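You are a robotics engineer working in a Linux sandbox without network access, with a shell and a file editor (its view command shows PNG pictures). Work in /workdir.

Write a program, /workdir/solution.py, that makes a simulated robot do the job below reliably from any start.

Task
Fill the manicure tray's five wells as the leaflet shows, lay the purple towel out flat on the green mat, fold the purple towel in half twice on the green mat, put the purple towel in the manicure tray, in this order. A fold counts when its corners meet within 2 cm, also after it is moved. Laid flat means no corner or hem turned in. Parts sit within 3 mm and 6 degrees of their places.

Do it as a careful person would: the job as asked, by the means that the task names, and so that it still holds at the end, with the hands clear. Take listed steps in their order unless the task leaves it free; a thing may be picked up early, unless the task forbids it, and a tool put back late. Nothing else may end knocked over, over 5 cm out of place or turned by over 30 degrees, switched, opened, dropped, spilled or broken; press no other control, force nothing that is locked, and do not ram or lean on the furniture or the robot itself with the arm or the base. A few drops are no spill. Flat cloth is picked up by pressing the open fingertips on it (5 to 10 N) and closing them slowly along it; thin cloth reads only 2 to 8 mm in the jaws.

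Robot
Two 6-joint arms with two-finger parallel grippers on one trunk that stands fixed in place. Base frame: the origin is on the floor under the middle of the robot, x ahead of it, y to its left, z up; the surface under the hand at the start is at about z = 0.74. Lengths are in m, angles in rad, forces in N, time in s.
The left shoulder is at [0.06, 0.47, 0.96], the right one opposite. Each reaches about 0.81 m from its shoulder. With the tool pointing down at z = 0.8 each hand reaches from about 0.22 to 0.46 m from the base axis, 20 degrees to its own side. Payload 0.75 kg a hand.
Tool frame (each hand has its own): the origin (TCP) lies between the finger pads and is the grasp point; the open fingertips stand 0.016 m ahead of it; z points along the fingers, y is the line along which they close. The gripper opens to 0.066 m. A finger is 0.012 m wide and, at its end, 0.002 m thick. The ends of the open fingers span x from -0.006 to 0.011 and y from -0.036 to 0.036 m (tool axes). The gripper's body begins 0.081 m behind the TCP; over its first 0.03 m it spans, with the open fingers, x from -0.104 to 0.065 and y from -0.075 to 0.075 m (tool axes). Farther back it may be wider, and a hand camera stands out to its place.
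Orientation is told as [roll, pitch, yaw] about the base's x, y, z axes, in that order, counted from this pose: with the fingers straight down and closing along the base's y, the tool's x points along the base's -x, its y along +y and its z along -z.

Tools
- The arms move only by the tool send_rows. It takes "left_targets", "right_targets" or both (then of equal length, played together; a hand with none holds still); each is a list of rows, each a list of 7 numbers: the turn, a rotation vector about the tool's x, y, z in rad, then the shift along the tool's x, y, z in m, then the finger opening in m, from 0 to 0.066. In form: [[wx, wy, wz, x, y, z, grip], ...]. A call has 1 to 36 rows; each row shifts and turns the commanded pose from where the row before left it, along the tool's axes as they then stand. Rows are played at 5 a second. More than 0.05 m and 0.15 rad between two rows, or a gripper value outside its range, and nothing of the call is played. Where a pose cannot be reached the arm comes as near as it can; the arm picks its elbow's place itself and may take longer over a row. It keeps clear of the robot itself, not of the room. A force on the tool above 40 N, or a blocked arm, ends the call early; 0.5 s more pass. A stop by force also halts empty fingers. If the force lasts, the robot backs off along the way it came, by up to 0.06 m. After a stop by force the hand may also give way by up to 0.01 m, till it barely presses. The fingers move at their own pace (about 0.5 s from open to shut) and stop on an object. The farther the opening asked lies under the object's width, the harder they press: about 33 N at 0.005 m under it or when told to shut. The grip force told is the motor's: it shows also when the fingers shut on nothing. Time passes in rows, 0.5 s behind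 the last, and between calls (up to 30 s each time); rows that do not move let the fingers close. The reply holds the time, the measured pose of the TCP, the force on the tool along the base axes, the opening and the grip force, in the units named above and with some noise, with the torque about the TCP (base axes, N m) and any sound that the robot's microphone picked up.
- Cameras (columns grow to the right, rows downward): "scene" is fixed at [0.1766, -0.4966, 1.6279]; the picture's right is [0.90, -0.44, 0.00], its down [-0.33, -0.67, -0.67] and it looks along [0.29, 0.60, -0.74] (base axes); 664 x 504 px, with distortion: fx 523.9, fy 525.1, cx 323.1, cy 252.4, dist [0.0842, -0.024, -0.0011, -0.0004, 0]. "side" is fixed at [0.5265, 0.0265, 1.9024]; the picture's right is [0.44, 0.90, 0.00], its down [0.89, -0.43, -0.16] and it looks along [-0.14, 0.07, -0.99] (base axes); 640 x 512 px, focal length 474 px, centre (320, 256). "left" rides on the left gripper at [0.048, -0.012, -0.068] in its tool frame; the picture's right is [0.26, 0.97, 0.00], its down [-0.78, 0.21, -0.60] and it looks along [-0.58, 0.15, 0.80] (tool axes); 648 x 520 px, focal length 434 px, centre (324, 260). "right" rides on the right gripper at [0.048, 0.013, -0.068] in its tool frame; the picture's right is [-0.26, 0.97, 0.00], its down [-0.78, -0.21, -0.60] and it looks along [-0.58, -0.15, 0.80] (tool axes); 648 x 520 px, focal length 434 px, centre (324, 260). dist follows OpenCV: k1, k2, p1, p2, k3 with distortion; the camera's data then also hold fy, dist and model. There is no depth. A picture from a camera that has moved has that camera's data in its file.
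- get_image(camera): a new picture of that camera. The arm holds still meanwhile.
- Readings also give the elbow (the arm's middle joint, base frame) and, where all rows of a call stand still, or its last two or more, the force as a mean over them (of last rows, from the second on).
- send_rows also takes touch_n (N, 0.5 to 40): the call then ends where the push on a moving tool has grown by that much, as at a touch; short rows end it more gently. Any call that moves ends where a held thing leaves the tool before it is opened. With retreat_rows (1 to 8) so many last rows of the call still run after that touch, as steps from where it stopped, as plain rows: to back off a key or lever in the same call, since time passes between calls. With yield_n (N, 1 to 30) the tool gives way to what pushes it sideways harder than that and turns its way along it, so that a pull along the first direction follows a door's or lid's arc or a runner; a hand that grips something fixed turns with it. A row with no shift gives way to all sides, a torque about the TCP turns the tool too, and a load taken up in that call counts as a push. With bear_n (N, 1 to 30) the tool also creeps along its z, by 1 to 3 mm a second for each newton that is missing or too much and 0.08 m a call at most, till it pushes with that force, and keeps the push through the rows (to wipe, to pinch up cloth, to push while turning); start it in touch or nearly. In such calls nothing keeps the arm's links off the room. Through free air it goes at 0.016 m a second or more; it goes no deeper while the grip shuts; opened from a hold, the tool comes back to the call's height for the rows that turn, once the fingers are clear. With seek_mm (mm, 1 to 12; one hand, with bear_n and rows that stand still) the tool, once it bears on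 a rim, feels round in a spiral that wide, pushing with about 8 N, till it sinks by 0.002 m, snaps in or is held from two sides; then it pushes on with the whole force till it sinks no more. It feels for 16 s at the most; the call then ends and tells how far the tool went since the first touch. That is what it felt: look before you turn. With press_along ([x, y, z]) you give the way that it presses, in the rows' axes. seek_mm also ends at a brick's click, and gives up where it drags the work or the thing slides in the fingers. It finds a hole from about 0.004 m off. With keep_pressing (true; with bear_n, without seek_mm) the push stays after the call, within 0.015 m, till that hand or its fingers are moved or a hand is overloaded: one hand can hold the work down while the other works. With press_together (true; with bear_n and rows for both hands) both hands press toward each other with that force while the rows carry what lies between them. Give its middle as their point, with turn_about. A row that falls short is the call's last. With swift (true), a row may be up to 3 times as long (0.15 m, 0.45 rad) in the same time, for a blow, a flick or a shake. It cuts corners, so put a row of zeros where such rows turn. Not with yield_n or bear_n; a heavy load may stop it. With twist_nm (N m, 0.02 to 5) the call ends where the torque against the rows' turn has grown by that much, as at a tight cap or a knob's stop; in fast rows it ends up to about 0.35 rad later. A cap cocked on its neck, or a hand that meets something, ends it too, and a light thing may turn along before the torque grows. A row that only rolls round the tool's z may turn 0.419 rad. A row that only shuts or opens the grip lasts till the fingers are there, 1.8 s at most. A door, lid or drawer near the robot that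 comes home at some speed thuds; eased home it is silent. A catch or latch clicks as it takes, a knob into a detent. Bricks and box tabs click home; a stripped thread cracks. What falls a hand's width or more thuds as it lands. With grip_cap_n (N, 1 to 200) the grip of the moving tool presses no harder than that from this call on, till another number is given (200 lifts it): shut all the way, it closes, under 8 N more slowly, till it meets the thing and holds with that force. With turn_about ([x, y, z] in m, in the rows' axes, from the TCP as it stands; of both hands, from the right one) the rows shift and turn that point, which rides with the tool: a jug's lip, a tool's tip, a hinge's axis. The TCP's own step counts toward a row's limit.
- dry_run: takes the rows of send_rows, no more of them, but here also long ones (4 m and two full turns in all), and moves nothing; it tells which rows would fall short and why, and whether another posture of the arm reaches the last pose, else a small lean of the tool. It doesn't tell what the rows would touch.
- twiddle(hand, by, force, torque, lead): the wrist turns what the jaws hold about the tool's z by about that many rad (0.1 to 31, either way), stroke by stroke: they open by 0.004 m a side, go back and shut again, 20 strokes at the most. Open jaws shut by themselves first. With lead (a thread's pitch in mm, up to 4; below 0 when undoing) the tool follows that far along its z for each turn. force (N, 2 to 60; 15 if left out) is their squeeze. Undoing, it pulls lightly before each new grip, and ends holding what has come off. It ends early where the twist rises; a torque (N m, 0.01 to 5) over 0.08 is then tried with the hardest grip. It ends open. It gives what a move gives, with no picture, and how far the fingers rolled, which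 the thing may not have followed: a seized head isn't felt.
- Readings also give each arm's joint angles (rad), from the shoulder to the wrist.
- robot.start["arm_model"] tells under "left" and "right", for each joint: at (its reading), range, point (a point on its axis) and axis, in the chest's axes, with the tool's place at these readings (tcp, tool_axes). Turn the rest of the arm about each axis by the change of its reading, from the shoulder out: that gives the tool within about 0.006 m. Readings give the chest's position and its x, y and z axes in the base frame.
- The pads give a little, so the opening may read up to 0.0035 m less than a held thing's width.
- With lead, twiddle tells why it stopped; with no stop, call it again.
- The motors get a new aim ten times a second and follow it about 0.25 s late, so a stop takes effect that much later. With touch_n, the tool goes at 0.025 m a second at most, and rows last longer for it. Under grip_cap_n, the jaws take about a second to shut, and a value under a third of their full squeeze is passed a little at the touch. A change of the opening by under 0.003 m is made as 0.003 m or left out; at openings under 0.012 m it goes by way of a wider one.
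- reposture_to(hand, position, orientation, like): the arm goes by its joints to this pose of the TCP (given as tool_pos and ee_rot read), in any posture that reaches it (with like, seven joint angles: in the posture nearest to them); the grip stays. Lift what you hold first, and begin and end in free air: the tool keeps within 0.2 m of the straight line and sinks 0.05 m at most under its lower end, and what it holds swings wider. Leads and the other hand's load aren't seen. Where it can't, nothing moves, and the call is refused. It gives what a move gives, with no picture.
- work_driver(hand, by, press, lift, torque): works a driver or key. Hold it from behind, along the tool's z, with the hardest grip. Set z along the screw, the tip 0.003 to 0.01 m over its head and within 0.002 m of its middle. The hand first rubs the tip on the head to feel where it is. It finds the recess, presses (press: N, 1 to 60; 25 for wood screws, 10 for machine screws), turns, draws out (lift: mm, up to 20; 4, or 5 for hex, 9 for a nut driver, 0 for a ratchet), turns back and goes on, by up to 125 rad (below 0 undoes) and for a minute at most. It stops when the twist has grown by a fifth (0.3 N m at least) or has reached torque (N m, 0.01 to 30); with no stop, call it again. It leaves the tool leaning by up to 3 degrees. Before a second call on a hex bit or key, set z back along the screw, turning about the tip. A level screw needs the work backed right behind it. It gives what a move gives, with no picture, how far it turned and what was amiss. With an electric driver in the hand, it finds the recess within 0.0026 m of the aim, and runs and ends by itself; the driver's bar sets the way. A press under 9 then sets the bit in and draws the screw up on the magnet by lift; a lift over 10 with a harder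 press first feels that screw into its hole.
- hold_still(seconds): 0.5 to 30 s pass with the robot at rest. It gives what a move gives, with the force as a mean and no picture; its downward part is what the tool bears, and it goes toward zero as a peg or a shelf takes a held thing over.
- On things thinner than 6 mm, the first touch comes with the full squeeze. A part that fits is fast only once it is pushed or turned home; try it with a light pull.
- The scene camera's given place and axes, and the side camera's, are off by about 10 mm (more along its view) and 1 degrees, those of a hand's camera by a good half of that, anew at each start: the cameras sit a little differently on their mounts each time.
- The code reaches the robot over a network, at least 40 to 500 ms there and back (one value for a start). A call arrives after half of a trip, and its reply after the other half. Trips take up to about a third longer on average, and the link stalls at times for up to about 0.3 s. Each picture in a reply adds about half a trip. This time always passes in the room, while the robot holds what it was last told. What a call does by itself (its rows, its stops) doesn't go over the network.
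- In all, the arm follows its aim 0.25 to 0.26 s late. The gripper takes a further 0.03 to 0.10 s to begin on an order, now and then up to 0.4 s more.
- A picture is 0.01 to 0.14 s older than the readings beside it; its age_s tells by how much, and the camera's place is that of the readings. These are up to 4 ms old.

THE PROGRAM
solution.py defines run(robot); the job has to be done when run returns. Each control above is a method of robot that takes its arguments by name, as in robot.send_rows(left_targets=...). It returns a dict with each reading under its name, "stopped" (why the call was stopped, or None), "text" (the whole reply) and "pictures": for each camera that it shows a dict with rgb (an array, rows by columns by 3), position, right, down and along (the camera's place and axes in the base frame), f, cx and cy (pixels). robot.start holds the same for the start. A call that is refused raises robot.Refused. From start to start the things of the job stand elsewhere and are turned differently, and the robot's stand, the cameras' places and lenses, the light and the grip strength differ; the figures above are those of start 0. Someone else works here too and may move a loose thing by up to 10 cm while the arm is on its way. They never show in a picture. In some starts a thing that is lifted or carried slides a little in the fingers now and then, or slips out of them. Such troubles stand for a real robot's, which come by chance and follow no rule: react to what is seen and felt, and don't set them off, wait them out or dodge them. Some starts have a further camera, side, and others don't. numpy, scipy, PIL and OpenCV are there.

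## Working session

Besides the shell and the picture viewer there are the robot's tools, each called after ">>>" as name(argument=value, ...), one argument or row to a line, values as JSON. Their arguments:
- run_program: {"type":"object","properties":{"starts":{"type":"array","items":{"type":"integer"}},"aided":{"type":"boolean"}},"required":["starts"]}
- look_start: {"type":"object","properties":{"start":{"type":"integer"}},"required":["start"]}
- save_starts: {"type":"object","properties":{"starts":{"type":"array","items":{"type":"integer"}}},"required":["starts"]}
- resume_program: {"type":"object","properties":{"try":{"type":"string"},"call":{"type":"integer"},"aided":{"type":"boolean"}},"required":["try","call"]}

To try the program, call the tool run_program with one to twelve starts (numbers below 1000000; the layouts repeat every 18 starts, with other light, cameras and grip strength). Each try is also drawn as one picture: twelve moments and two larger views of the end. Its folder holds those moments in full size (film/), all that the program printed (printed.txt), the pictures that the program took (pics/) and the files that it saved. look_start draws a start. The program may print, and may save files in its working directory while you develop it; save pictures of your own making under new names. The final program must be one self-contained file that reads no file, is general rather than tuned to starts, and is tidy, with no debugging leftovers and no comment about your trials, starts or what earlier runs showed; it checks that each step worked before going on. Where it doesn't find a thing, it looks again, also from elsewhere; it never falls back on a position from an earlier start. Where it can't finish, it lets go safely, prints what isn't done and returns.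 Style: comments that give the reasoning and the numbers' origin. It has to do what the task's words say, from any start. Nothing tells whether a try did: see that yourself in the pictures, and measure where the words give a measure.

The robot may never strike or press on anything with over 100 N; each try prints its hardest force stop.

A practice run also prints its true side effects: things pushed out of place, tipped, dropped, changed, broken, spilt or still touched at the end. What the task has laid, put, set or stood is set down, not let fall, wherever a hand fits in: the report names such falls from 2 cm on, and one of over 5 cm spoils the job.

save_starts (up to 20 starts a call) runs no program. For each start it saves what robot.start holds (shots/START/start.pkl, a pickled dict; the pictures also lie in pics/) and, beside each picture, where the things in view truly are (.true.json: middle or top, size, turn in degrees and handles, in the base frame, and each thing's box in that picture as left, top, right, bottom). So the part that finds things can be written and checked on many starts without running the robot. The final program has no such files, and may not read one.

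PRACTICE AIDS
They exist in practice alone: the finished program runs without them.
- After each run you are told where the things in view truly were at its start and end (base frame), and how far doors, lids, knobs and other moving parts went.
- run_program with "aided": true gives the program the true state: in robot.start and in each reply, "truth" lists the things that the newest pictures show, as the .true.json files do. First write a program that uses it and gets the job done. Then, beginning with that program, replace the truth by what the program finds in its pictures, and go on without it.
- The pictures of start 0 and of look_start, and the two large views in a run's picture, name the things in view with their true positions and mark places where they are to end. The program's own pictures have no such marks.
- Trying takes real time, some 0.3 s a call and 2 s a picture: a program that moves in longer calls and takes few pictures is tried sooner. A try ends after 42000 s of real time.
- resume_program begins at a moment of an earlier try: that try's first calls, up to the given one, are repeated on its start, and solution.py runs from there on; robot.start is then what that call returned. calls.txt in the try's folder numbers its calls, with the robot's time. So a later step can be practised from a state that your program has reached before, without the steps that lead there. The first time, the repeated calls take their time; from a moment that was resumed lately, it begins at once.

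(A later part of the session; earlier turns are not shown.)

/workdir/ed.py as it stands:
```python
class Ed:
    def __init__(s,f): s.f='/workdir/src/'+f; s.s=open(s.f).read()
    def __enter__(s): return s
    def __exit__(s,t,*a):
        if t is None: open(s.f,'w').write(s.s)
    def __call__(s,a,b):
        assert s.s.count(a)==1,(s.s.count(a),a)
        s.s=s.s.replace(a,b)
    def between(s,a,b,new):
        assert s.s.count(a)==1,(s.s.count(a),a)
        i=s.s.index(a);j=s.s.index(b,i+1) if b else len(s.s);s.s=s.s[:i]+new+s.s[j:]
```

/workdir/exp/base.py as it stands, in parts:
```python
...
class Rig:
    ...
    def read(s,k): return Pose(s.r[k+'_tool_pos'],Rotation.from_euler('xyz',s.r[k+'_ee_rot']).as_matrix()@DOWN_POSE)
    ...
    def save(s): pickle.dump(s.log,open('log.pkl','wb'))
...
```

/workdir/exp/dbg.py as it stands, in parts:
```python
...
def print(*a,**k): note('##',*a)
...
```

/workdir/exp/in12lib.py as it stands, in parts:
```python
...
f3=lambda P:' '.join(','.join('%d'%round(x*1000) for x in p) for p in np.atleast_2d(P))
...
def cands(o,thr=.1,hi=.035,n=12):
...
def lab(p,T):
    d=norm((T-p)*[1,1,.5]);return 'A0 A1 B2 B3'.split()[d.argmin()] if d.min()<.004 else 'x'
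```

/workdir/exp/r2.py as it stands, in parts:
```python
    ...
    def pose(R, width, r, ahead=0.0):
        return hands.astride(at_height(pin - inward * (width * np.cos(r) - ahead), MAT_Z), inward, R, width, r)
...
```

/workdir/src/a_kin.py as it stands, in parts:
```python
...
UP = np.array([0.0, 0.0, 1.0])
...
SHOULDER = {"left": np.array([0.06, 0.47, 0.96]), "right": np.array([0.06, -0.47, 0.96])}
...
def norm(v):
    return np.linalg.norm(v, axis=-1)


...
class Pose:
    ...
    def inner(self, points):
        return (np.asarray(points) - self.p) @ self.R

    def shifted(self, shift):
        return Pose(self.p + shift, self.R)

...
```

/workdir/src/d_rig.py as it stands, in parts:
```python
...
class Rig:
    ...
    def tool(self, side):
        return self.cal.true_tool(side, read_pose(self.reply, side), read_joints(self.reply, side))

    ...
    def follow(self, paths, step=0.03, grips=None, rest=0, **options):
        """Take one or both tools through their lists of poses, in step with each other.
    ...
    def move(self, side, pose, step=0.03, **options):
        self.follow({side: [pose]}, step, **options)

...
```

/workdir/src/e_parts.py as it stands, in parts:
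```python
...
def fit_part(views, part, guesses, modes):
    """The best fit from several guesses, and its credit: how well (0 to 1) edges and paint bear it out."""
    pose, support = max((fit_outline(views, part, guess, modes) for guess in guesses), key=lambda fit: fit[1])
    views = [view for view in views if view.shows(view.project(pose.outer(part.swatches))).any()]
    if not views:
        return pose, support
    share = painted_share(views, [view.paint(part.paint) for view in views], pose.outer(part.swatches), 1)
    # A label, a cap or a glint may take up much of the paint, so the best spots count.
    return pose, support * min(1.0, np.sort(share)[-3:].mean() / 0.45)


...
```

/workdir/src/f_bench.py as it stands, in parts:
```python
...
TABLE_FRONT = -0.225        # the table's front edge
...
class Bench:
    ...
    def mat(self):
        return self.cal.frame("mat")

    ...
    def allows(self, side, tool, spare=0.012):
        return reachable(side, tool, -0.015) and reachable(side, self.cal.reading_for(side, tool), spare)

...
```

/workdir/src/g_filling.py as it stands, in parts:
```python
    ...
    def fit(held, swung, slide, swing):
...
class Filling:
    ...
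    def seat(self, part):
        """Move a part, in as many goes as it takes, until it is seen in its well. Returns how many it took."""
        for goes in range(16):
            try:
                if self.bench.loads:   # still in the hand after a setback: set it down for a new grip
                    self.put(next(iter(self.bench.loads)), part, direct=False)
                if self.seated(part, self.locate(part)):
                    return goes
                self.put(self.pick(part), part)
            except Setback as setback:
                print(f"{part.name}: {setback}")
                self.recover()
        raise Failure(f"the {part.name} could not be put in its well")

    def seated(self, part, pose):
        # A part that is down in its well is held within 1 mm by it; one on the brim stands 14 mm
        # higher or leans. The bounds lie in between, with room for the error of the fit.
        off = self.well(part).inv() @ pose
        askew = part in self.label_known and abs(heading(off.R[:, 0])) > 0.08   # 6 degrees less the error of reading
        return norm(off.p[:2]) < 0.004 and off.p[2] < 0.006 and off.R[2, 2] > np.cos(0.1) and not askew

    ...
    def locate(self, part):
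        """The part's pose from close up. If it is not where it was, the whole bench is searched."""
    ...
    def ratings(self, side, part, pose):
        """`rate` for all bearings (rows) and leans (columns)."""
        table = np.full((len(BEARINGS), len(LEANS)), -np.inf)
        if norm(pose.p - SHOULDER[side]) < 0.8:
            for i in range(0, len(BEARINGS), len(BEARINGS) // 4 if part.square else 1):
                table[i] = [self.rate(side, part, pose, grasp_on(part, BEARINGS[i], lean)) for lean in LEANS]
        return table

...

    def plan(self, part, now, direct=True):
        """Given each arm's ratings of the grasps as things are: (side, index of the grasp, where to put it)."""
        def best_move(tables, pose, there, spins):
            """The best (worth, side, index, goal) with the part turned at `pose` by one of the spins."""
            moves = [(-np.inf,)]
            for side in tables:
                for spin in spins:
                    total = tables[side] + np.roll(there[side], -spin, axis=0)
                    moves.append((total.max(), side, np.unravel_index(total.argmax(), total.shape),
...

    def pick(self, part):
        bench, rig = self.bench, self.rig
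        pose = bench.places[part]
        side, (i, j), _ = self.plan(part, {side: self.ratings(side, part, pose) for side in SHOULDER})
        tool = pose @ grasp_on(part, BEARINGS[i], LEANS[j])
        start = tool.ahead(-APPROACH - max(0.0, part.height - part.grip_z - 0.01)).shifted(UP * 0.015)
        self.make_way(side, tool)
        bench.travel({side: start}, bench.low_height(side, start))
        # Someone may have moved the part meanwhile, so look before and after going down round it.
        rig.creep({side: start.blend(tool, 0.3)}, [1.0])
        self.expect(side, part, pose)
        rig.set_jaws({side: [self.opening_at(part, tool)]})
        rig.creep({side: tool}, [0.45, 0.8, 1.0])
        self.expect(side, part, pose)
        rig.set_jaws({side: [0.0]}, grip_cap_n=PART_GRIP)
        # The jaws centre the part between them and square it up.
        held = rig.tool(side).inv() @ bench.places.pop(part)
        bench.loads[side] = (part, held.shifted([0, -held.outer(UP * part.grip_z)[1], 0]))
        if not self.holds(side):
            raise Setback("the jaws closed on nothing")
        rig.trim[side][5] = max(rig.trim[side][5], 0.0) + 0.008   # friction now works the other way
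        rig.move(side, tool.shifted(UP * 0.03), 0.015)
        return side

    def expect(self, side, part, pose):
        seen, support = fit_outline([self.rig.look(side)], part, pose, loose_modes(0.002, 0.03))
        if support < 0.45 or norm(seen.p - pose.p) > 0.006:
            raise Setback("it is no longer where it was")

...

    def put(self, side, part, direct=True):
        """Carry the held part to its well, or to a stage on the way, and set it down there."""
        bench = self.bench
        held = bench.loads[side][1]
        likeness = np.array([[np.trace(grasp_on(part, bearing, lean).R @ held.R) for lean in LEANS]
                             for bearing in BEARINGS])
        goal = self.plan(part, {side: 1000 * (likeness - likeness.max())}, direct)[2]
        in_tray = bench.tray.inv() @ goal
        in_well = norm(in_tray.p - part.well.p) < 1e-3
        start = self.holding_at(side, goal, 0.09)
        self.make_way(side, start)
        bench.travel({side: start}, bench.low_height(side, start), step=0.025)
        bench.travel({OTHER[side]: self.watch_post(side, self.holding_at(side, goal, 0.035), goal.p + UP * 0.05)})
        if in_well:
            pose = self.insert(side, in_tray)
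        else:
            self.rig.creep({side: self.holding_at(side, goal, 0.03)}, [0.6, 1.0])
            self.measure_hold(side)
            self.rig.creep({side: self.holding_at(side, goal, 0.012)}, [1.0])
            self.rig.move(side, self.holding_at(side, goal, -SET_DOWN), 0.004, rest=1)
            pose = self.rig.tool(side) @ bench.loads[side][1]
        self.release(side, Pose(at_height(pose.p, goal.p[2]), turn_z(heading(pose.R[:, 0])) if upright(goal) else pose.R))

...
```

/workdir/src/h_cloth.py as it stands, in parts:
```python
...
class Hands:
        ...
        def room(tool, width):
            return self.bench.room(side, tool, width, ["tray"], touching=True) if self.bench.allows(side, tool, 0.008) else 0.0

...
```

```bash
cd /workdir; python3 - <<'E'
from ed import Ed
with Ed('e_parts.py') as r:
    r("redder / (KK * norm(paint) + 1e-3) - 1)","redder / (norm(paint) + 1e-3) - 0.95)")
with Ed('g_filling.py') as r:
    r("""                if self.seated(part, self.locate(part)):
                    return goes
                self.put(self.pick(part), part)
""","""                seated = self.seated(part, self.locate(part))
                if seated and (part in self.label_known or not part.label):
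                    return goes
                direct = not seated   # a label that cannot be read in the well is read on the mat
                self.put(self.pick(part, direct), part, direct)
""")
    r("return norm(off.p[:2]) < 0.004 and off.p[2] < 0.006 and","return max(norm(off.p[:2]), off.p[2]) < 0.006 and")
    r("""key=lambda fit: fit[1])
            self.bench.places.pop(part, None)
            self.label_known.discard(part)
""","""key=lambda fit: fit[1])
                self.label_known.discard(part)
            self.bench.places.pop(part, None)
""")
    r("def plan(self, part, now, direct=True):","def plan(self, part, now, direct):")
    r("def pick(self, part):","def pick(self, part, direct):")
    r("def put(self, side, part, direct=True):","def put(self, side, part, direct):")
    r("self.ratings(side, part, pose) for side in SHOULDER})\n        tool","self.ratings(side, part, pose) for side in SHOULDER}, direct)\n        tool")
    r("""        if support < 0.45 or norm(seen.p - pose.p) > 0.006:
""","""        if support < 0.35 or norm(seen.p - pose.p) > 0.006:   # bare ground gets 0.2 at most, a dazzling lid over 0.4
""")
    r("""        rig.move(side, tool.shifted(UP * 0.03), 0.015)
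        return side
""","""        # Nothing is held over the table's edge for longer than need be.
        path = [tool.shifted([x, 0.0, 0.03]) for x in (0.0, 0.02, 0.04, 0.06)]
        inland = (bench.mat.inner(pose.p)[0] < TABLE_FRONT + 0.06
                  and all(bench.allows(side, stop) and bench.room(side, stop) > 0.02 for stop in path))
        rig.follow({side: path[1:] if inland else path[:1]}, 0.015)
        return side
""")
E
grep -n "\.plan(\|\.put(\|\.pick(" src/*.py | cut -c1-170; cat exp/vd.py | head -60; cat exp/e24.py; cat mk.sh
```

```text
src/f_bench.py:191:                    self.cal.put(landmark, place)
src/f_bench.py:238:        self.cal.put("tray", turn_wells_forward(views, place))
src/g_filling.py:97:                    self.put(next(iter(self.bench.loads)), part, direct=False)
src/g_filling.py:102:                self.put(self.pick(part, direct), part, direct)
src/g_filling.py:324:        side, (i, j), _ = self.plan(part, {side: self.ratings(side, part, pose) for side in SHOULDER}, direct)
src/g_filling.py:386:        goal = self.plan(part, {side: 1000 * (likeness - likeness.max())}, direct)[2]
import re,glob,numpy as np
np.set_printoptions(precision=1,suppress=True,linewidth=200)
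D={}
for f in sorted(glob.glob('runs/091_*/notes.txt')+glob.glob('runs/10?_*/notes.txt')):
    sl=f[5:8]
    for l in open(f):
        if 'RESULT slant' in l: sl=f[5:8]+' '+l.split()[-1]
        if 'RESULT hand' in l: hand=int(l.split()[-1])
        if 'RESULT fold1' in l:
            one=np.array([x.split(',') for x in l.split('|')[1].split()],float)[:,:2]
            D.setdefault((sl,hand),[]).append(np.r_[one[0]-one[1],one[3]-one[2],[np.nan]*5])
        if 'RESULT fold2' in l:
            P=np.array([x.split(',') for x in l.split('|')[1].split()],float)[:,:2]
            D[sl,hand][-1][4:]=np.r_[P[3]-P[2],P[2]-P[1],float(re.search(r'SPREAD (\d+)',l)[1])]
for k,d in sorted(D.items()): print(k,len(d),np.nanmedian(d,0),np.nanstd(d,0))
def _rand(s):
    P=dict(SLANT=np.random.choice([.2,.33]),APP=np.random.choice([0,-.012]));globals().update(P);note('RESULT F',*P.values())
hook(Towel,'lay_flat',before=_rand)
def _laid(s,p):
    if list(p.values())[0][1]<.25: s.rig.look('left');note('   stage',*[','.join('%d'%x for x in c) for c in truthc(s.bench)[TRUTH['order']]*1000-[0,0,740]])
hook(Hands,'settle',lambda s,r,p:_laid(s,p),_laid)
SPYPICS=[];TMAX=2400;ATTEMPTS=30
def _pd(s):
    if SPY.t>TMAX-350 and not s.hands.holding: raise Failure('time')
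hook(Towel,'put_down',before=_pd)
hook(Towel,'first_pinch',lambda s,r,f:note('first',r[0],r[1].opening))
hook(Towel,'lay_packet',lambda s,q,c,w:note('RESULT brim',*(s.bench.tray.inner(at_height(q,0.))[:,:2]*1000).round(),'land',(q[0]-c)@np.array([w,left_of(w)]).T*1000))
@spied
def run(robot):
    VERB.clear()
    b=Bench(Rig(robot));f=Filling(b);f.run();t=Towel(b)
    try:
        while True: t.run(time.monotonic());note('RESULT ACCEPT %.1f'%(pdist(truthc(b)[:,:2]).max()*1000));f.check()
    except Failure as e: note('##',e)
#!/bin/sh
cd /workdir; cat src/*.py exp/dbg.py exp/$1.py > solution.py; python3 -c "exec(open('solution.py').read())"; date
```

```bash
cd /workdir; cat exp/tc.py; R=108 python3 - < exp/tc.py | cut -c1-200
```

```text
import re,glob,os
for f in sorted(glob.glob('runs/%s_*/notes.txt'%os.environ.get('R','101'))):
    s=re.search(r'start(\d+)',f)[1]+':'
    for l in open(f):
        m=re.match(r'\[\d+ (\d+)s',l)
        if not m: continue
        t=m[1]
        if 'CKPT open_out' in l: s+='\n   %s O'%t
        elif ' hang ' in l and '##' not in l: s+=' %s%s'%(l.split()[4][0],l.split()[6][2:4])
        elif 'CKPT spread' in l: s+=' S%s'%t
        elif 'SPREAD' in l: s+=' %s=%s'%(l.split()[4],re.search(r'SPREAD (\d+)',l)[1])
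        elif 'measured' in l and 'RESULT' in l: s+=' m'+l.split()[-1]
        elif 'ACCEPT' in l: s+=' ACCEPT '+l.split()[-1]
        elif '##' in l: s+=' !'+l.split('##')[1].replace('towel: ','').strip()[:60]
    print(s)
105:
   743 O r36 l42 r36 l47 S999 fold2=19 m24.9 !its corners do not meet
   1242 O l47 S1335 fold2=24 m25.8 !its corners do not meet
   1571 O l40 r48 S1712 S1775 fold2=17 m59.5 !its corners do not meet
   2015 O l45 S2109 S2156 fold2=27 !its corners cannot be made out !time
808:
   487 O r44 S576 fold2=16 m15.7 stow=18 m18.8 ACCEPT 18.4
   950 O l47 S1041 fold2=14 m15.0 stow=21 m29.4 !its corners have come apart in the tray
   1384 O l46 S1476 fold2=15 m13.3 stow=18 m18.8 ACCEPT 18.1
   1844 O l47 S1934 !it does not lie neatly folded !time
809:
   499 O r37 l48 S632 fold2=16 m16.4 stow=23 !its bottom corner is hidden
   951 O l46 S1051 fold2=19 m18.5 stow=19 !its corners cannot be made out
   1379 O l45 S1466 fold2=29 m30.0 !its corners do not meet
   1677 O l41 r41 l48 S1851 fold2=18 m18.0 stow=25 m21.5 !its corners have come apart in the tray !time
829: !cream jar: it is no longer where it was
   476 O r43 l48 S606 fold2=19 m18.7 stow=15 !its bottom corner is hidden
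   907 O l40 r40 l48 S1087 fold2=21 m22.6 !its corners do not meet
   1302 O l39 r40 l48 S1478 fold2=14 m16.2 stow=14 m15.6 ACCEPT 14.4
   1820 O l41 r43 l44 S1997 fold2=14 m18.3 stow=15 m30.0 !its corners have come apart in the tray !time
852:
   541 O r34 l48 S694 fold2=22 m14.4 stow=21 !its bottom corner is hidden
   1053 O l47 S1154 fold2=13 m16.2 stow=16 m45.4 !its corners have come apart in the tray
   1520 O !the towel is not in the fingers
   1589 O l44 S1682 fold2=11 m11.0 stow=12 m11.9 ACCEPT 12.2
   2071 O l40 r48 S2219 S2280 S2334 fold2=14 m14.8 stow=16 m16.3 ACCEPT 16.2 !time
854: !cream jar: it is no longer where it was !cream jar: it is no longer where it was !cream jar: it is no longer where it was !cream jar: it is no longer where it was
   753 O r47 S852 S899 fold2=16 m15.2 !it does not lie neatly folded
   1238 O l46 S1331 fold2=15 m15.5 stow=19 m19.1 !its corners have come apart in the tray
   1697 O l40 r47 !a move ended early: stopped in row 6 (left hand): the held t
   1843 O l41 r48 S1990 fold2=28 m28.1 !its corners do not meet !time
867:
   622 O r41 l48 S765 fold2=21 m21.5 !its corners do not meet
   1019 O l40 r47 S1165 S1234 fold2=16 m16.8 stow=19 m19.4 !its corners have come apart in the tray
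   1584 O l40 r46 S1734 fold2=23 m24.3 !its corners do not meet
   1989 O l39 r41 l42 r45 S2235 fold2=15 m14.0 stow=18 m19.2 !its corners have come apart in the tray !time
869:
   486 O r42 l48 S620 fold2=19 m19.2 !its corners do not meet
   839 O l45 S925 fold2=42 !it does not lie neatly folded
   1112 O l46 S1200 fold2=20 m18.7 stow=19 m18.6 ACCEPT 18.9
   1710 O l43 r48 S1847 fold2=49 m48.9 !its corners do not meet !time
873: !cream jar: a move ended early: stopped in row 5 (left hand): !red polish: a move ended early: stopped in row 1 (left hand) !red polish: it is nowhere to be seen !red polish: it is nowhere to be 
874: !nail buffer: it is no longer where it was
   652 O r41 l43 !the towel is not in the fingers
   789 O !a move ended early: stopped in row 4 (left hand): the force 
   819 O !a move ended early: stopped in row 2 (left hand): the force 
   850 O l36 !the towel is not in the fingers
   935 O l40 !the towel is not in the fingers
   1017 O !the towel is not in the fingers
   1051 O l39 !the towel is not in the fingers
   1134 O r39 l43 !the towel is not in the fingers
   1262 O r35 l41 !the towel is not in the fingers
   1387 O !a move ended early: stopped in row 17 (right hand): the held
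   1434 O !the towel is not in the fingers
   1468 O r41 l47 !the towel is not in the fingers
   1601 O l34 !the towel is not in the fingers
   1689 O r45 S1779 !the towel is not in the fingers
   1819 O !the towel is not in the fingers
   1862 O r48 S1950 !the towel is not in the fingers
   1991 O l30 !the towel is not in the fingers
   2076 O l42 r47 S2216 !the towel is not in the fingers
   2266 O l32 !the towel is not in the fingers
   2350 O l47 !the towel is not in the fingers
   2436 O r45 S2527 !the towel is not in the fingers
   2569 O r36 l46 !the towel is not in the fingers
   2699 O l39 !the towel is not in the fingers
   2778 O !the towel is not in the fingers
   2811 O !the towel is not in the fingers
   2844 O r41 l46 S2980 !the towel is not in the fingers
   3031 O l32 !the towel is not in the fingers
   3114 O l40 !the towel is not in the fingers
   3196 O l47 !a move ended early: stopped in row 4 (right hand): the held 
   3284 O l47 !a move ended early: stopped in row 22 (right hand): the held !the towel could not be folded neatly and put in the tray
877:
   531 O r33 l48 S669 fold2=13 m14.1 stow=13 m11.9 ACCEPT 12.5
   1042 O l48 S1129 !it does not lie neatly folded
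   1306 O r46 S1391 fold2=29 m32.2 !its corners do not meet
   1619 O l41 r40 l48 S1798 S1854 fold2=22 m23.1 !its corners do not meet !time
894: !cream jar: it is no longer where it was
   582 O r47 S668
   719 O r48 S801 fold2=25 m28.6 !its corners do not meet
   1024 O l41 r47 S1152 fold2=10 m13.2 stow=8 !its bottom corner is hidden
   1470 O l45 S1557 fold2=15 m13.0 stow=25 !its bottom corner is hidden
   1878 O l40 r39 l47 S2055 fold2=20 m22.0 !its corners do not meet !time
```

```bash
cd /workdir; cat > exp/ve.py <<'E'
import re,glob,numpy as np
np.set_printoptions(precision=1,suppress=True,linewidth=200)
R=[]
for f in sorted(glob.glob('runs/108_*/notes.txt')):
    for l in open(f):
        if 'RESULT F' in l: sl,ap=map(float,l.split()[-2:])
        if 'RESULT hand' in l: hand=int(l.split()[-1])
        if 'RESULT fold1' in l: one=np.array([x.split(',') for x in l.split('|')[1].split()],float)[:,:2]
        if 'RESULT fold2' in l:
            P=np.array([x.split(',') for x in l.split('|')[1].split()],float)[:,:2]
            R.append(np.r_[sl*10,ap*1000,hand,one[0]-one[1],one[3]-one[2],P[0]-P[1],P[2]-P[1],P[3]-P[1],float(re.search(r'SPREAD (\d+)',l)[1]),[np.nan]*7])
        if 'RESULT stow' in l:
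            P=np.array([x.split(',') for x in l.split('|')[1].split()],float)[:,:2]
            R[-1][-7:]=np.r_[P[0]-P[1],P[2]-P[1],P[3]-P[1],float(re.search(r'SPREAD (\d+)',l)[1])]
R=np.array(sorted(R,key=lambda r:tuple(r[:3])));np.save('/tmp/ve.npy',R)
print('sl ap h | A B fold1 | A0 B2 B3 (from A1) spread | stow')
for r in R: print(*['%3d'%x if x==x else '' for x in r[:3]],'|',*['%3d'%x for x in r[3:7]],'|',*['%3d'%x for x in r[7:13]],'=%d |'%r[13],*['%3d'%x if x==x else '' for x in r[14:]])
for j in (0,1,2):
    for v in np.unique(R[:,j]): m=R[:,j]==v;print(j,v,m.sum(),np.median(R[m,3:14],0),np.mean(R[m,13]<19.5).round(2))
E
python3 - < exp/ve.py
```

```text
sl ap h | A B fold1 | A0 B2 B3 (from A1) spread | stow
  2 -12  -1 |   5   4   2   7 |   5   3 -11   3 -10  16 =21 |       
  2 -12   1 |  -2  -3 -21  -1 |  -2  -4   8   6  -9  24 =28 |       
  2 -12   1 |   1   5   1   6 |   2   4   3  -5   5  10 =15 |  -3   8   6  -8   4   6  18
  2 -12   1 |  -3   3   3   4 |  -3   3  -9   2 -19  38 =42 |       
  2 -12   1 |   0   3   1   2 |   0   3  -9  23  -1  24 =25 |       
  2   0  -1 |  12   4   1   7 |  13   3 -11   2  -5  18 =24 |       
  2   0  -1 |  -6   8   3   9 |  -5   9 -17 -16 -13  -3 =27 |       
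  2   0  -1 |   4   2  -3   5 |   4   3  -3  -2  -4  12 =14 |  11   7  -4  -2 -10  11  21
  2   0  -1 |  -9   8  -6  13 |  -7   9  10  -4   4   1 =22 |  -5  15   1  -6  -7   0  21
  2   0  -1 |  -2  11   8  12 |  -2  12   0   3   6  12 =13 |  -5  15  -3   1  -1  10  16
  2   0  -1 |  -4  11   8  11 |  -4  11   6  -5   8   2 =19 |       
  2   0  -1 |   9  -2  -6   1 |  10  -2   4  -3  -3  13 =20 |       
  2   0   1 | -12   4  -8   5 | -11   4  -1  -6 -11   7 =16 | -12  10  -4  -2 -21   9  23
  2   0   1 | -10   4 -12   6 | -10   4   5  -8  -4   0 =19 |  -9   6   5  -7 -12  -2  19
  2   0   1 | -23   7 -12   9 | -22   8 -14  15 -22  20 =29 |       
  2   0   1 |  -4   3   6   5 |  -4   4   1  -3  -5  17 =20 |  -8  11  -3   1 -11  16  19
  2   0   1 | -23   5 -11   6 | -23   6 -23  26 -32  37 =49 |       
  2   0   1 |  13   4   9   3 |  13   4  13   3  15  25 =29 |       
  3 -12  -1 |  -1   7   7   5 |   1   6 -15   1  -9  16 =19 |       
  3 -12  -1 |  -9  12   5  14 |  -9  13  -7   0  -2   5 =16 |  -8  17 -10  -2  -9   2  18
  3 -12  -1 |   0  11   2  11 |   0  11   1  -4   1   3 =15 |  -4  17   1  -1   0   4  18
  3 -12  -1 |   4   8   1   9 |   4   8  -9   1  -9   9 =14 |  -2  10  -9   2 -11   9  14
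  3 -12  -1 | -10  10   6  13 | -10  10 -12  -1  -8   5 =14 |  -9  12  -7   0  -9   5  15
  3 -12  -1 |  -3  10  -1  11 |  -2  11  -2   0   0  10 =11 |  -2  10  -1  -2  -1   6  12
  3 -12  -1 |   5   9   9  11 |   5   8  -7   6   3  13 =13 |  -3  12  -3   1   5   7  13
  3 -12  -1 |   9   3   0   4 |  10   3   1  10  -1  22 =22 |       
  3 -12   1 |   6   6   8   5 |   6   5  -6   2   0  18 =18 |  15  11  -6   3  -9  18  25
  3 -12   1 |  -3   1   3   1 |  -2   1   4  -8   0  10 =19 |  -2   4  -1  -6  -7   8  15
  3   0  -1 |  -5  12   7  15 |  -5  13   5   9   8  11 =14 |  -5  16   3   6   4   9  16
  3   0  -1 | -10  10   1  12 |  -8   9  -3  -5  -2   3 =15 |  -8  14  -5  -5  -9   2  19
  3   0  -1 | -11   9   2  12 |  -9  10   7  -7   8  -2 =23 |       
  3   0  -1 |   4   5   0   8 |   6   5  -4  -6  -6   4 =15 |  10  10  -5 -11  -8  -4  25
  3   0   1 | -10   9   4   9 | -11   8  -3  -7  -5   6 =17 |       
  3   0   1 |  -3   3   4   4 |  -2   3   7   0   9  13 =16 |       
  3   0   1 |  -3   6   3   5 |  -3   6  16   1   9  19 =21 |       
  3   0   1 |  -1   4   1   5 |  -1   3  12  -2   7  13 =16 |  -3   5  13  -1   2  15  19
  3   0   1 |  -2   5   1   5 |  -1   4  -2  -3  -3   7 =10 |   0   6  -1  -2  -2   6   8
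0 2.0 18 [-2.5  4.   1.   6.  -2.5  4.  -0.5  0.  -4.5 14.5 21.5] 0.33
0 3.3000000000000003 19 [-3.  8.  3.  9. -2.  8. -2.  0.  0. 10. 16.] 0.84
1 -12.0 15 [ 0.  6.  2.  6.  0.  5. -7.  1. -1. 13. 18.] 0.67
1 0.0 22 [-4.   5.   1.   6.5 -4.   5.5  0.5 -3.  -3.  11.5 19. ] 0.55
2 -1.0 20 [-1.5  8.5  2.  11.  -1.   9.  -3.  -0.5 -2.   9.5 15.5] 0.65
2 1.0 17 [-3.  4.  1.  5. -2.  4.  1.  0. -3. 17. 19.] 0.53
```

```bash
cd /workdir; cat exp/in1.py exp/in3.py; echo ------; cat exp/in11.py exp/in12.py exp/in13.py
```

```text
from dev import *
exec(lib())
np.set_printoptions(precision=0,suppress=True,linewidth=200)
S=[]
for f in sorted(glob.glob('runs/*/insp.pkl')):
    name=f.split('/')[1];V=views_of(name,globals())
    for d in pickle.load(open(f,'rb')):
        d['run']=name;d['E']=[V.log[i] for i in d['v']];S.append(d)
pickle.dump(S,open('insp_all.pkl','wb'));print(len(S))
exec(open('exp/inlib.py').read())
ims=[];lab=[];H=float(os.environ.get('H',.04));N=int(os.environ.get('N',320))
for i in map(int,os.environ['I'].split()):
    vs,fr,g,T=case(i);W=fr.outer(T)
    for j in map(int,os.environ.get('J','0 1 2 3 4 5').split()):
        if j>=len(vs): ims.append(np.zeros((N,N,3),np.uint8));lab.append('');continue
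        v=vs[j];c=v.project(W.mean(0));s=N/2/(H/v.pixel_size(W.mean(0)));M=np.array([[s,0,N/2-s*c[0]],[0,s,N/2-s*c[1]]])
        up=v.project(W.mean(0)+UP*.01)-c;M=np.vstack([cv2.getRotationMatrix2D((N/2,N/2),np.degrees(np.arctan2(up[1],up[0]))+90,1)])@np.vstack([M,[0,0,1]])
        im=cv2.warpAffine(v.bgr,M,(N,N),flags=cv2.INTER_CUBIC);im=(255*(im/255.)**.7).astype(np.uint8)
        for k,q in enumerate(at_height(v.project(W),1)@M.T): dots(im,q,[(0,0,255),(0,255,255),(0,255,0),(255,255,0)][k],2)
        e=fr.inner(v.pose.p);ims.append(im);lab.append('%d %d/%d'%(i,np.degrees(heading(-e)),np.degrees(np.arcsin(unit(e+[0,0,.018])[2]))))
mont(ims,int(os.environ.get('C',6)),'v/m.png',1,lab)
------
exec(open('exp/inlib.py').read())
O=[]
grid = Grid((-0.04, -0.04), (0.07, 0.07), 0.0005)
for i in range(len(S)):
    vs,fr,g,T=case(i);W=fr.outer(T)
    fr=Pose(at_height(fr.p,g(fr.outer([.04,.04,0]))[2]+3*LAYER),fr.R);T=fr.inner(W)
    O.append(dict(i=i,tray=fr.p[1]>.3,T=T,z=fr.p[2],G=ground_corners(vs,fr,g),eyes=[fr.inner(v.pose.p) for v in vs],W=[ndimage.gaussian_filter(wedge_scores(v, fr.outer(at_height(grid.xy, 0.0))), 1.0).astype(np.float32) for v in vs]))
pickle.dump(O,open('insp_w.pkl','wb'))
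exec(open('exp/in12lib.py').read())
C=[cands(o) for o in O];pickle.dump(C,open('insp_c.pkl','wb'))
for o,(F,sc) in zip(O,C):
    L=[lab(p,o['T']) for p in F];top=[l for l,s in zip(L,sc) if s[0]>.24]
    if 'B3' not in top or 'B2' not in top or 'x' in top:
        print('#%d%s t%.0f'%(o['i'],'T' if o['tray'] else 'm',pdist(o['T'][:,:2]).max()*1000),*['%s%s:%d'%(l,'' if l!='x' else '('+f3(p)+')',s[0]*100) for l,p,s in list(zip(L,F,sc))[:8] if s[0]>.14])
exec(open('exp/in12lib.py').read())
C=pickle.load(open('insp_c.pkl','rb'))
def judge(o,F,sc,levels,apart):
    lowest=o['G'];s=np.array([x[0] for x in sc])
    for least in levels:
        found=F[s>least]
        upper=found[found[:,2]>-2*LAYER];upper=upper[np.argsort(upper@[.7,.7,1]),:2];lower=np.vstack([found[found[:,2]<=-2*LAYER,:2],lowest])
        if len(upper)<2 or not len(lower) or upper[-1,1]+lower[:,1].max()-2*upper[:-1,1].min()<SHORTFALL/2: continue
        m=pdist(np.vstack([upper,lower])).max()*1000
        second=np.vstack([found[found[:,2]<-1.5*LAYER,:2],lowest])
        return m,(lowest[:,1].max()-second[:,1].min())*1000 if len(lowest) else 0
    return 99,0
for levels in ((.24,),(.24,.2,.16)):
    R=[]
    for o,(F,sc) in zip(O,C):
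        m,ap=judge(o,F,sc,levels,0);t=pdist(o['T'][:,:2]).max()*1000;ok=m<19 and (ap>2.5 or not o['tray']);R.append((int(o['tray']),int(ok),int(t<20)))
        if len(levels)>1 and (ok!=(t<20) or (o['tray'] and m<19)): print(o['i'],'T' if o['tray'] else 'm','t%.1f m%.1f ap%.1f'%(t,m,ap),ok)
    print(sorted(collections.Counter(R).items()))
```

```bash
cd /workdir; cat exp/inlib.py exp/in12lib.py; python3 - < exp/in1.py; time python3 - < exp/in11.py; python3 - < exp/in12.py | cut -c1-170; python3 - < exp/in13.py | tr '\n' ';'
```

```text
from dev import *
exec(lib())
np.set_printoptions(precision=0,suppress=True,linewidth=200)
S=pickle.load(open('insp_all.pkl','rb'))
def mkview(e):
    p=dict(e['pic']);p['rgb']=cv2.imdecode(p['rgb'],1)
    v=View(e['cam'],p,e['gains']);v.pose=Pose(*e['pose']);v.hidden=np.unpackbits(e['hidden'])[:v.shape[0]*v.shape[1]].reshape(v.shape)>0;v.bgr=p['rgb'][:,:,::-1].copy();return v
def case(i):
    d=S[i];b=Bench.__new__(Bench);b.cal=Calibration.__new__(Calibration);b.cal.x=d['x'];b.cal.slot=d['slot']
    return [mkview(e) for e in d['E']],Pose(*d['frame']),b.ground,d['T']
f3=lambda P:' '.join(','.join('%d'%round(x*1000) for x in p) for p in np.atleast_2d(P))
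from dev import *
exec(lib())
import collections
f3=lambda P:' '.join(','.join('%d'%round(x*1000) for x in p) for p in np.atleast_2d(P))
O=pickle.load(open('insp_w.pkl','rb'));grid = Grid((-0.04, -0.04), (0.07, 0.07), 0.0005)
def cands(o,thr=.1,hi=.035,n=12):
    heights = np.arange(MAT_Z + 0.001 - o['z'], 0.022, 0.0015)
    places = np.vstack([at_height(Grid((-.02,-.02),(hi,hi),.001).xy.reshape(-1, 2), z) for z in heights])
    eyes=o['eyes']
    al=np.array([sample(w, grid.cells(eye + (places - eye) * eye[2] / (eye[2] - places[:, 2:]))) for w,eye in zip(o['W'],eyes)]);scores=al[:3].copy();found=[];sc=[]
    while len(found)<n:
        joint = [0.4, 0.6] @ np.sort(scores, axis=0)[:2]
        if joint.max()<thr: break
        k=joint.argmax();found.append(places[k]);sc.append(np.r_[joint[k],al[:3,k],al[3:,norm(places-places[k])<.0025].max(1)])
        offsets = places - found[-1]
        scores[:, norm(offsets * [1, 1, 0.8]) < 0.005] = 0
        for ray, score in zip(found[-1] - eyes, scores):
            aside = (offsets - ray * offsets[:, 2:] / ray[2])[:, :2]
            score[(norm(aside) < 0.003) | ((aside.min(axis=1) > -0.001) & (offsets[:, 2] < -LAYER))] = 0
    return np.reshape(found,(-1,3)),sc
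def lab(p,T):
    d=norm((T-p)*[1,1,.5]);return 'A0 A1 B2 B3'.split()[d.argmin()] if d.min()<.004 else 'x'
158
#2T t19 B2:52 A0:49 B3:21
#5m t33 B2:57 B3:34 x(24,21,2):24
#6m t18 A0:70 B3:48 x(9,0,-7):35 x(0,-2,9):15
#11m t17 A0:65 B2:42 A1:25 B3:22
#15m t21 B2:65 x(8,20,-1):41 B3:29 x(32,9,12):16 x(2,21,21):15 x(20,1,20):14 x(26,1,20):14
#16m t19 B2:70 B3:47 x(8,19,-1):37 x(3,16,20):17 x(34,1,-1):16 x(-3,14,8):15
#18m t19 B2:67 A1:54 B3:32 x(2,12,0):31 A0:20
#19m t13 B2:55 B3:49 x(9,16,-3):31 B3:22 A0:16 x(1,24,-12):15
#32m t19 A1:63 B3:48 x(8,0,-6):23 x(1,18,-9):18 x(13,16,8):15
#33T t21 x(3,13,-5):102 A1:73 B3:67 B2:55 x(6,13,-13):35
#34m t30 A0:66 A1:50 B3:43 B2:41 x(1,19,-12):33 A1:21 x(-4,21,5):17 x(-8,18,18):16
#42T t21 B2:80 A1:53 x(2,25,-2):49 x(2,30,-5):41 x(2,17,-4):32 x(0,20,3):27 B3:20 B3:16
#43m t18 A0:72 B2:35 x(5,17,-1):22
#44m t16 A1:58 A0:20 x(12,18,9):19 B3:17
#48m t12 A1:63 B3:27 B2:22 B3:18 B2:15
#49T t19 A1:62 B3:54 B2:47 B3:32 x(3,10,-7):30 x(-2,25,-11):15
#50m t15 A1:65 A0:60 B3:19 B2:18
#58m t37 A0:56 B2:53 A1:34 B3:19 x(2,26,-6):15 x(-3,8,-7):14
#61m t21 A1:84 B3:41 x(-2,7,-9):26 B2:18 x(-2,15,-1):17 x(0,31,20):15
#65T t15 A1:86 B2:45 x(6,7,-11):43 B3:24 x(1,24,-13):15 x(4,4,13):14
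#69T t17 x(6,25,-11):108 x(2,14,4):82 A1:75 B2:62 x(-5,35,10):58 x(-4,35,22):49 x(-8,32,22):38 x(2,6,-7):23
#73T t14 A1:75 B3:40 A0:28 B2:20 B2:14
#76T t21 A1:71 x(-3,12,-2):38 B2:27 x(0,31,-7):18 B3:14 x(22,13,6):14
#83T t28 A1:63 B2:59 A0:46 B3:18 B3:18
#87T t13 A1:76 B2:25 B3:18 A0:17
#91m t21 A1:76 B3:36 B2:21 x(16,3,12):18
#94m t18 A1:68 B2:61 x(11,14,6):25 A0:22 B3:21
#99m t32 A1:64 A0:60 x(17,30,8):38 B2:34 x(21,35,6):20
#101m t18 A0:71 B2:49 B3:39 A1:27 x(3,7,-13):26 x(6,22,-6):19
#103m t25 B2:74 A1:31 B3:21 B3:20
#104m t17 B2:68 A0:55 B3:42 x(3,9,-1):27 x(3,1,-3):17 B3:15
#114m t18 B2:77 A0:65 A1:27 B3:19 B3:14
#115T t19 A1:59 A0:59 B2:42 B3:17
#116m t31 A0:68 A1:55 B3:37 B2:21
#125T t15 A0:79 B2:74 x(-3,26,12):59 x(-1,23,-2):51 x(-1,17,-1):32 B3:28 A1:22 x(2,5,-4):15
#126m t22 A0:60 A1:45 B3:42 x(6,0,15):29 x(7,4,-15):16 A0:16 B2:15 x(15,4,-6):14
#131T t12 A1:80 B3:33 A0:30 B2:21
#133T t16 A1:76 B3:44 A0:38 B2:20 B2:20
#134m t17 A0:62 B3:47 A1:40 B2:20 B3:16 x(7,21,-7):14 x(11,17,-6):14
#140T t19 A1:62 B3:50 A0:45 B2:23
#146T t19 A1:62 A0:53 B3:31 B2:14
#149T t13 A1:68 B3:35 B2:34 x(10,9,-4):25
#150m t29 A1:68 B3:47 B2:47 x(12,20,14):27 B2:18 x(13,24,2):16 x(1,-1,12):14
[((0, 0, 0), 36), ((0, 0, 1), 17), ((0, 1, 0), 4), ((0, 1, 1), 53), ((1, 0, 0), 16), ((1, 0, 1), 14), ((1, 1, 1), 18)];1 m t18.8 m24.8 ap2.5 False;2 T t18.9 m22.4 ap9.0 False;9 T t16.5 m17.6 ap8.8 True;17 m t20.1 m14.1 ap0.0 True;18 m t19.1 m20.7 ap12.3 False;20 T t18.1 m17.8 ap4.3 True;21 m t18.6 m19.9 ap0.0 False;22 T t19.7 m26.3 ap2.5 False;29 T t14.9 m16.7 ap0.0 False;33 T t20.6 m15.8 ap0.3 False;46 m t18.2 m19.6 ap8.3 False;49 T t18.7 m11.4 ap2.8 True;54 T t18.8 m18.6 ap5.8 True;57 T t13.9 m13.0 ap2.5 True;59 m t20.0 m19.1 ap0.0 False;60 m t18.1 m19.4 ap0.0 False;63 T t17.3 m14.9 ap10.8 True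;65 T t14.8 m12.5 ap4.3 True;69 T t16.6 m36.1 ap3.8 False;71 T t17.5 m17.6 ap10.3 True;73 T t14.3 m12.0 ap11.8 True;76 T t21.4 m12.6 ap1.8 False;77 m t18.4 m21.2 ap0.0 False;80 m t16.1 m19.5 ap7.0 False;81 T t22.4 m15.6 ap1.3 False;85 T t16.1 m16.0 ap9.8 True;87 T t13.4 m14.9 ap6.8 True;90 T t17.9 m17.8 ap10.3 True;92 m t21.5 m14.8 ap0.3 True;95 T t18.4 m18.9 ap9.8 True;98 m t17.0 m19.5 ap0.3 False;102 m t19.4 m26.7 ap21.5 False;105 m t27.3 m14.6 ap0.0 True;107 T t18.4 m18.4 ap14.0 True;111 T t18.1 m18.8 ap16.3 True;115 T t19.2 m99.0 ap0.0 False;120 T t15.3 m15.7 ap0.0 False;123 T t14.4 m15.6 ap3.8 True;125 T t14.9 m28.1 ap5.5 False;126 m t22.2 m14.3 ap0.5 True;129 T t15.5 m16.2 ap6.0 True;131 T t12.2 m11.9 ap10.8 True;133 T t16.2 m17.3 ap15.3 True;136 T t19.1 m19.1 ap10.0 False;140 T t19.4 m16.3 ap5.3 True;143 T t18.4 m19.2 ap6.0 False;144 m t19.7 m20.1 ap9.8 False;146 T t18.9 m20.0 ap11.3 False;149 T t12.5 m12.5 ap5.0 True;154 T t8.0 m8.0 ap0.0 False;157 m t19.8 m22.0 ap1.8 False;[((0, 0, 0), 36), ((0, 0, 1), 12), ((0, 1, 0), 4), ((0, 1, 1), 58), ((1, 0, 0), 16), ((1, 0, 1), 11), ((1, 1, 1), 21)];
real	1m58.026s
user	1m58.026s
sys	0m0.528s
```

```bash
cd /workdir; python3 - <<'E'
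exec(open('exp/in12lib.py').read())
for o in O:
    F,sc=cands(o,thr=.16,hi=.055)
    far=[(lab(p,o['T']),p,s) for p,s in zip(F,sc) if p[:2].max()>.028]
    if far or o['T'][:,:2].max()>.028: print('#%d%s t%.0f'%(o['i'],'T' if o['tray'] else 'm',pdist(o['T'][:,:2]).max()*1000),'B3',f3(o['T'][3]),'|',*['%s(%s):%d'%(l,f3(p),s[0]*100) for l,p,s in far])
E
N=250 I="69 125 42 133" python3 - < exp/in3.py
```

```text
#15m t21 B3 5,19,12 | x(54,13,-1):20 x(32,9,12):16
#16m t19 B3 6,19,10 | x(34,1,-1):16
#19m t13 B3 7,15,9 | x(39,0,0):18
#42T t21 B3 4,13,5 | x(5,45,-1):81 x(2,30,-5):41
#44m t16 B3 10,28,26 | B3(10,28,21):17
#48m t12 B3 8,10,10 | x(37,-2,-1):18
#52m t26 B3 9,27,8 | B3(9,29,2):25
#54T t19 B3 0,19,2 | x(2,36,-16):17
#62m t14 B3 6,13,10 | x(0,41,12):16
#65T t15 B3 3,12,5 | x(-5,43,18):18 x(-6,38,21):16
#67m t33 B3 3,31,10 | B3(2,30,8):55 B3(4,30,14):21
#69T t17 B3 4,10,7 | x(0,48,6):94 x(0,53,4):93 x(-8,48,21):90 x(-4,37,7):59 x(0,43,6):49 x(-7,33,19):44 x(-7,52,12):38
#76T t21 B3 -2,10,5 | x(0,31,-7):18
#78m t27 B3 18,15,4 | x(20,31,-10):17
#83T t28 B3 2,10,6 | A0(-1,28,-17):46
#91m t21 B3 18,8,7 | x(44,-3,3):19
#99m t32 B3 15,28,23 | x(17,30,8):38 x(21,35,6):20
#104m t17 B3 2,10,10 | x(53,2,0):26
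#106m t14 B3 4,9,7 | x(34,2,-3):17
#110m t15 B3 0,7,6 | x(-5,48,-7):16
#127T t21 B3 -1,8,5 | x(1,54,-16):56
#128m t14 B3 7,17,9 | x(36,5,0):16
#129T t16 B3 2,8,5 | x(-2,44,-13):79 x(-3,39,-10):22
#131T t12 B3 1,8,8 | x(0,51,-19):55 x(-2,51,-8):27
#132m t13 B3 9,8,9 | x(7,37,5):16
#135m t15 B3 3,11,11 | x(34,-2,-1):21
#136T t19 B3 -1,8,6 | x(2,54,-16):16
#147m t49 B3 -10,29,3 | B3(-10,29,0):52
```

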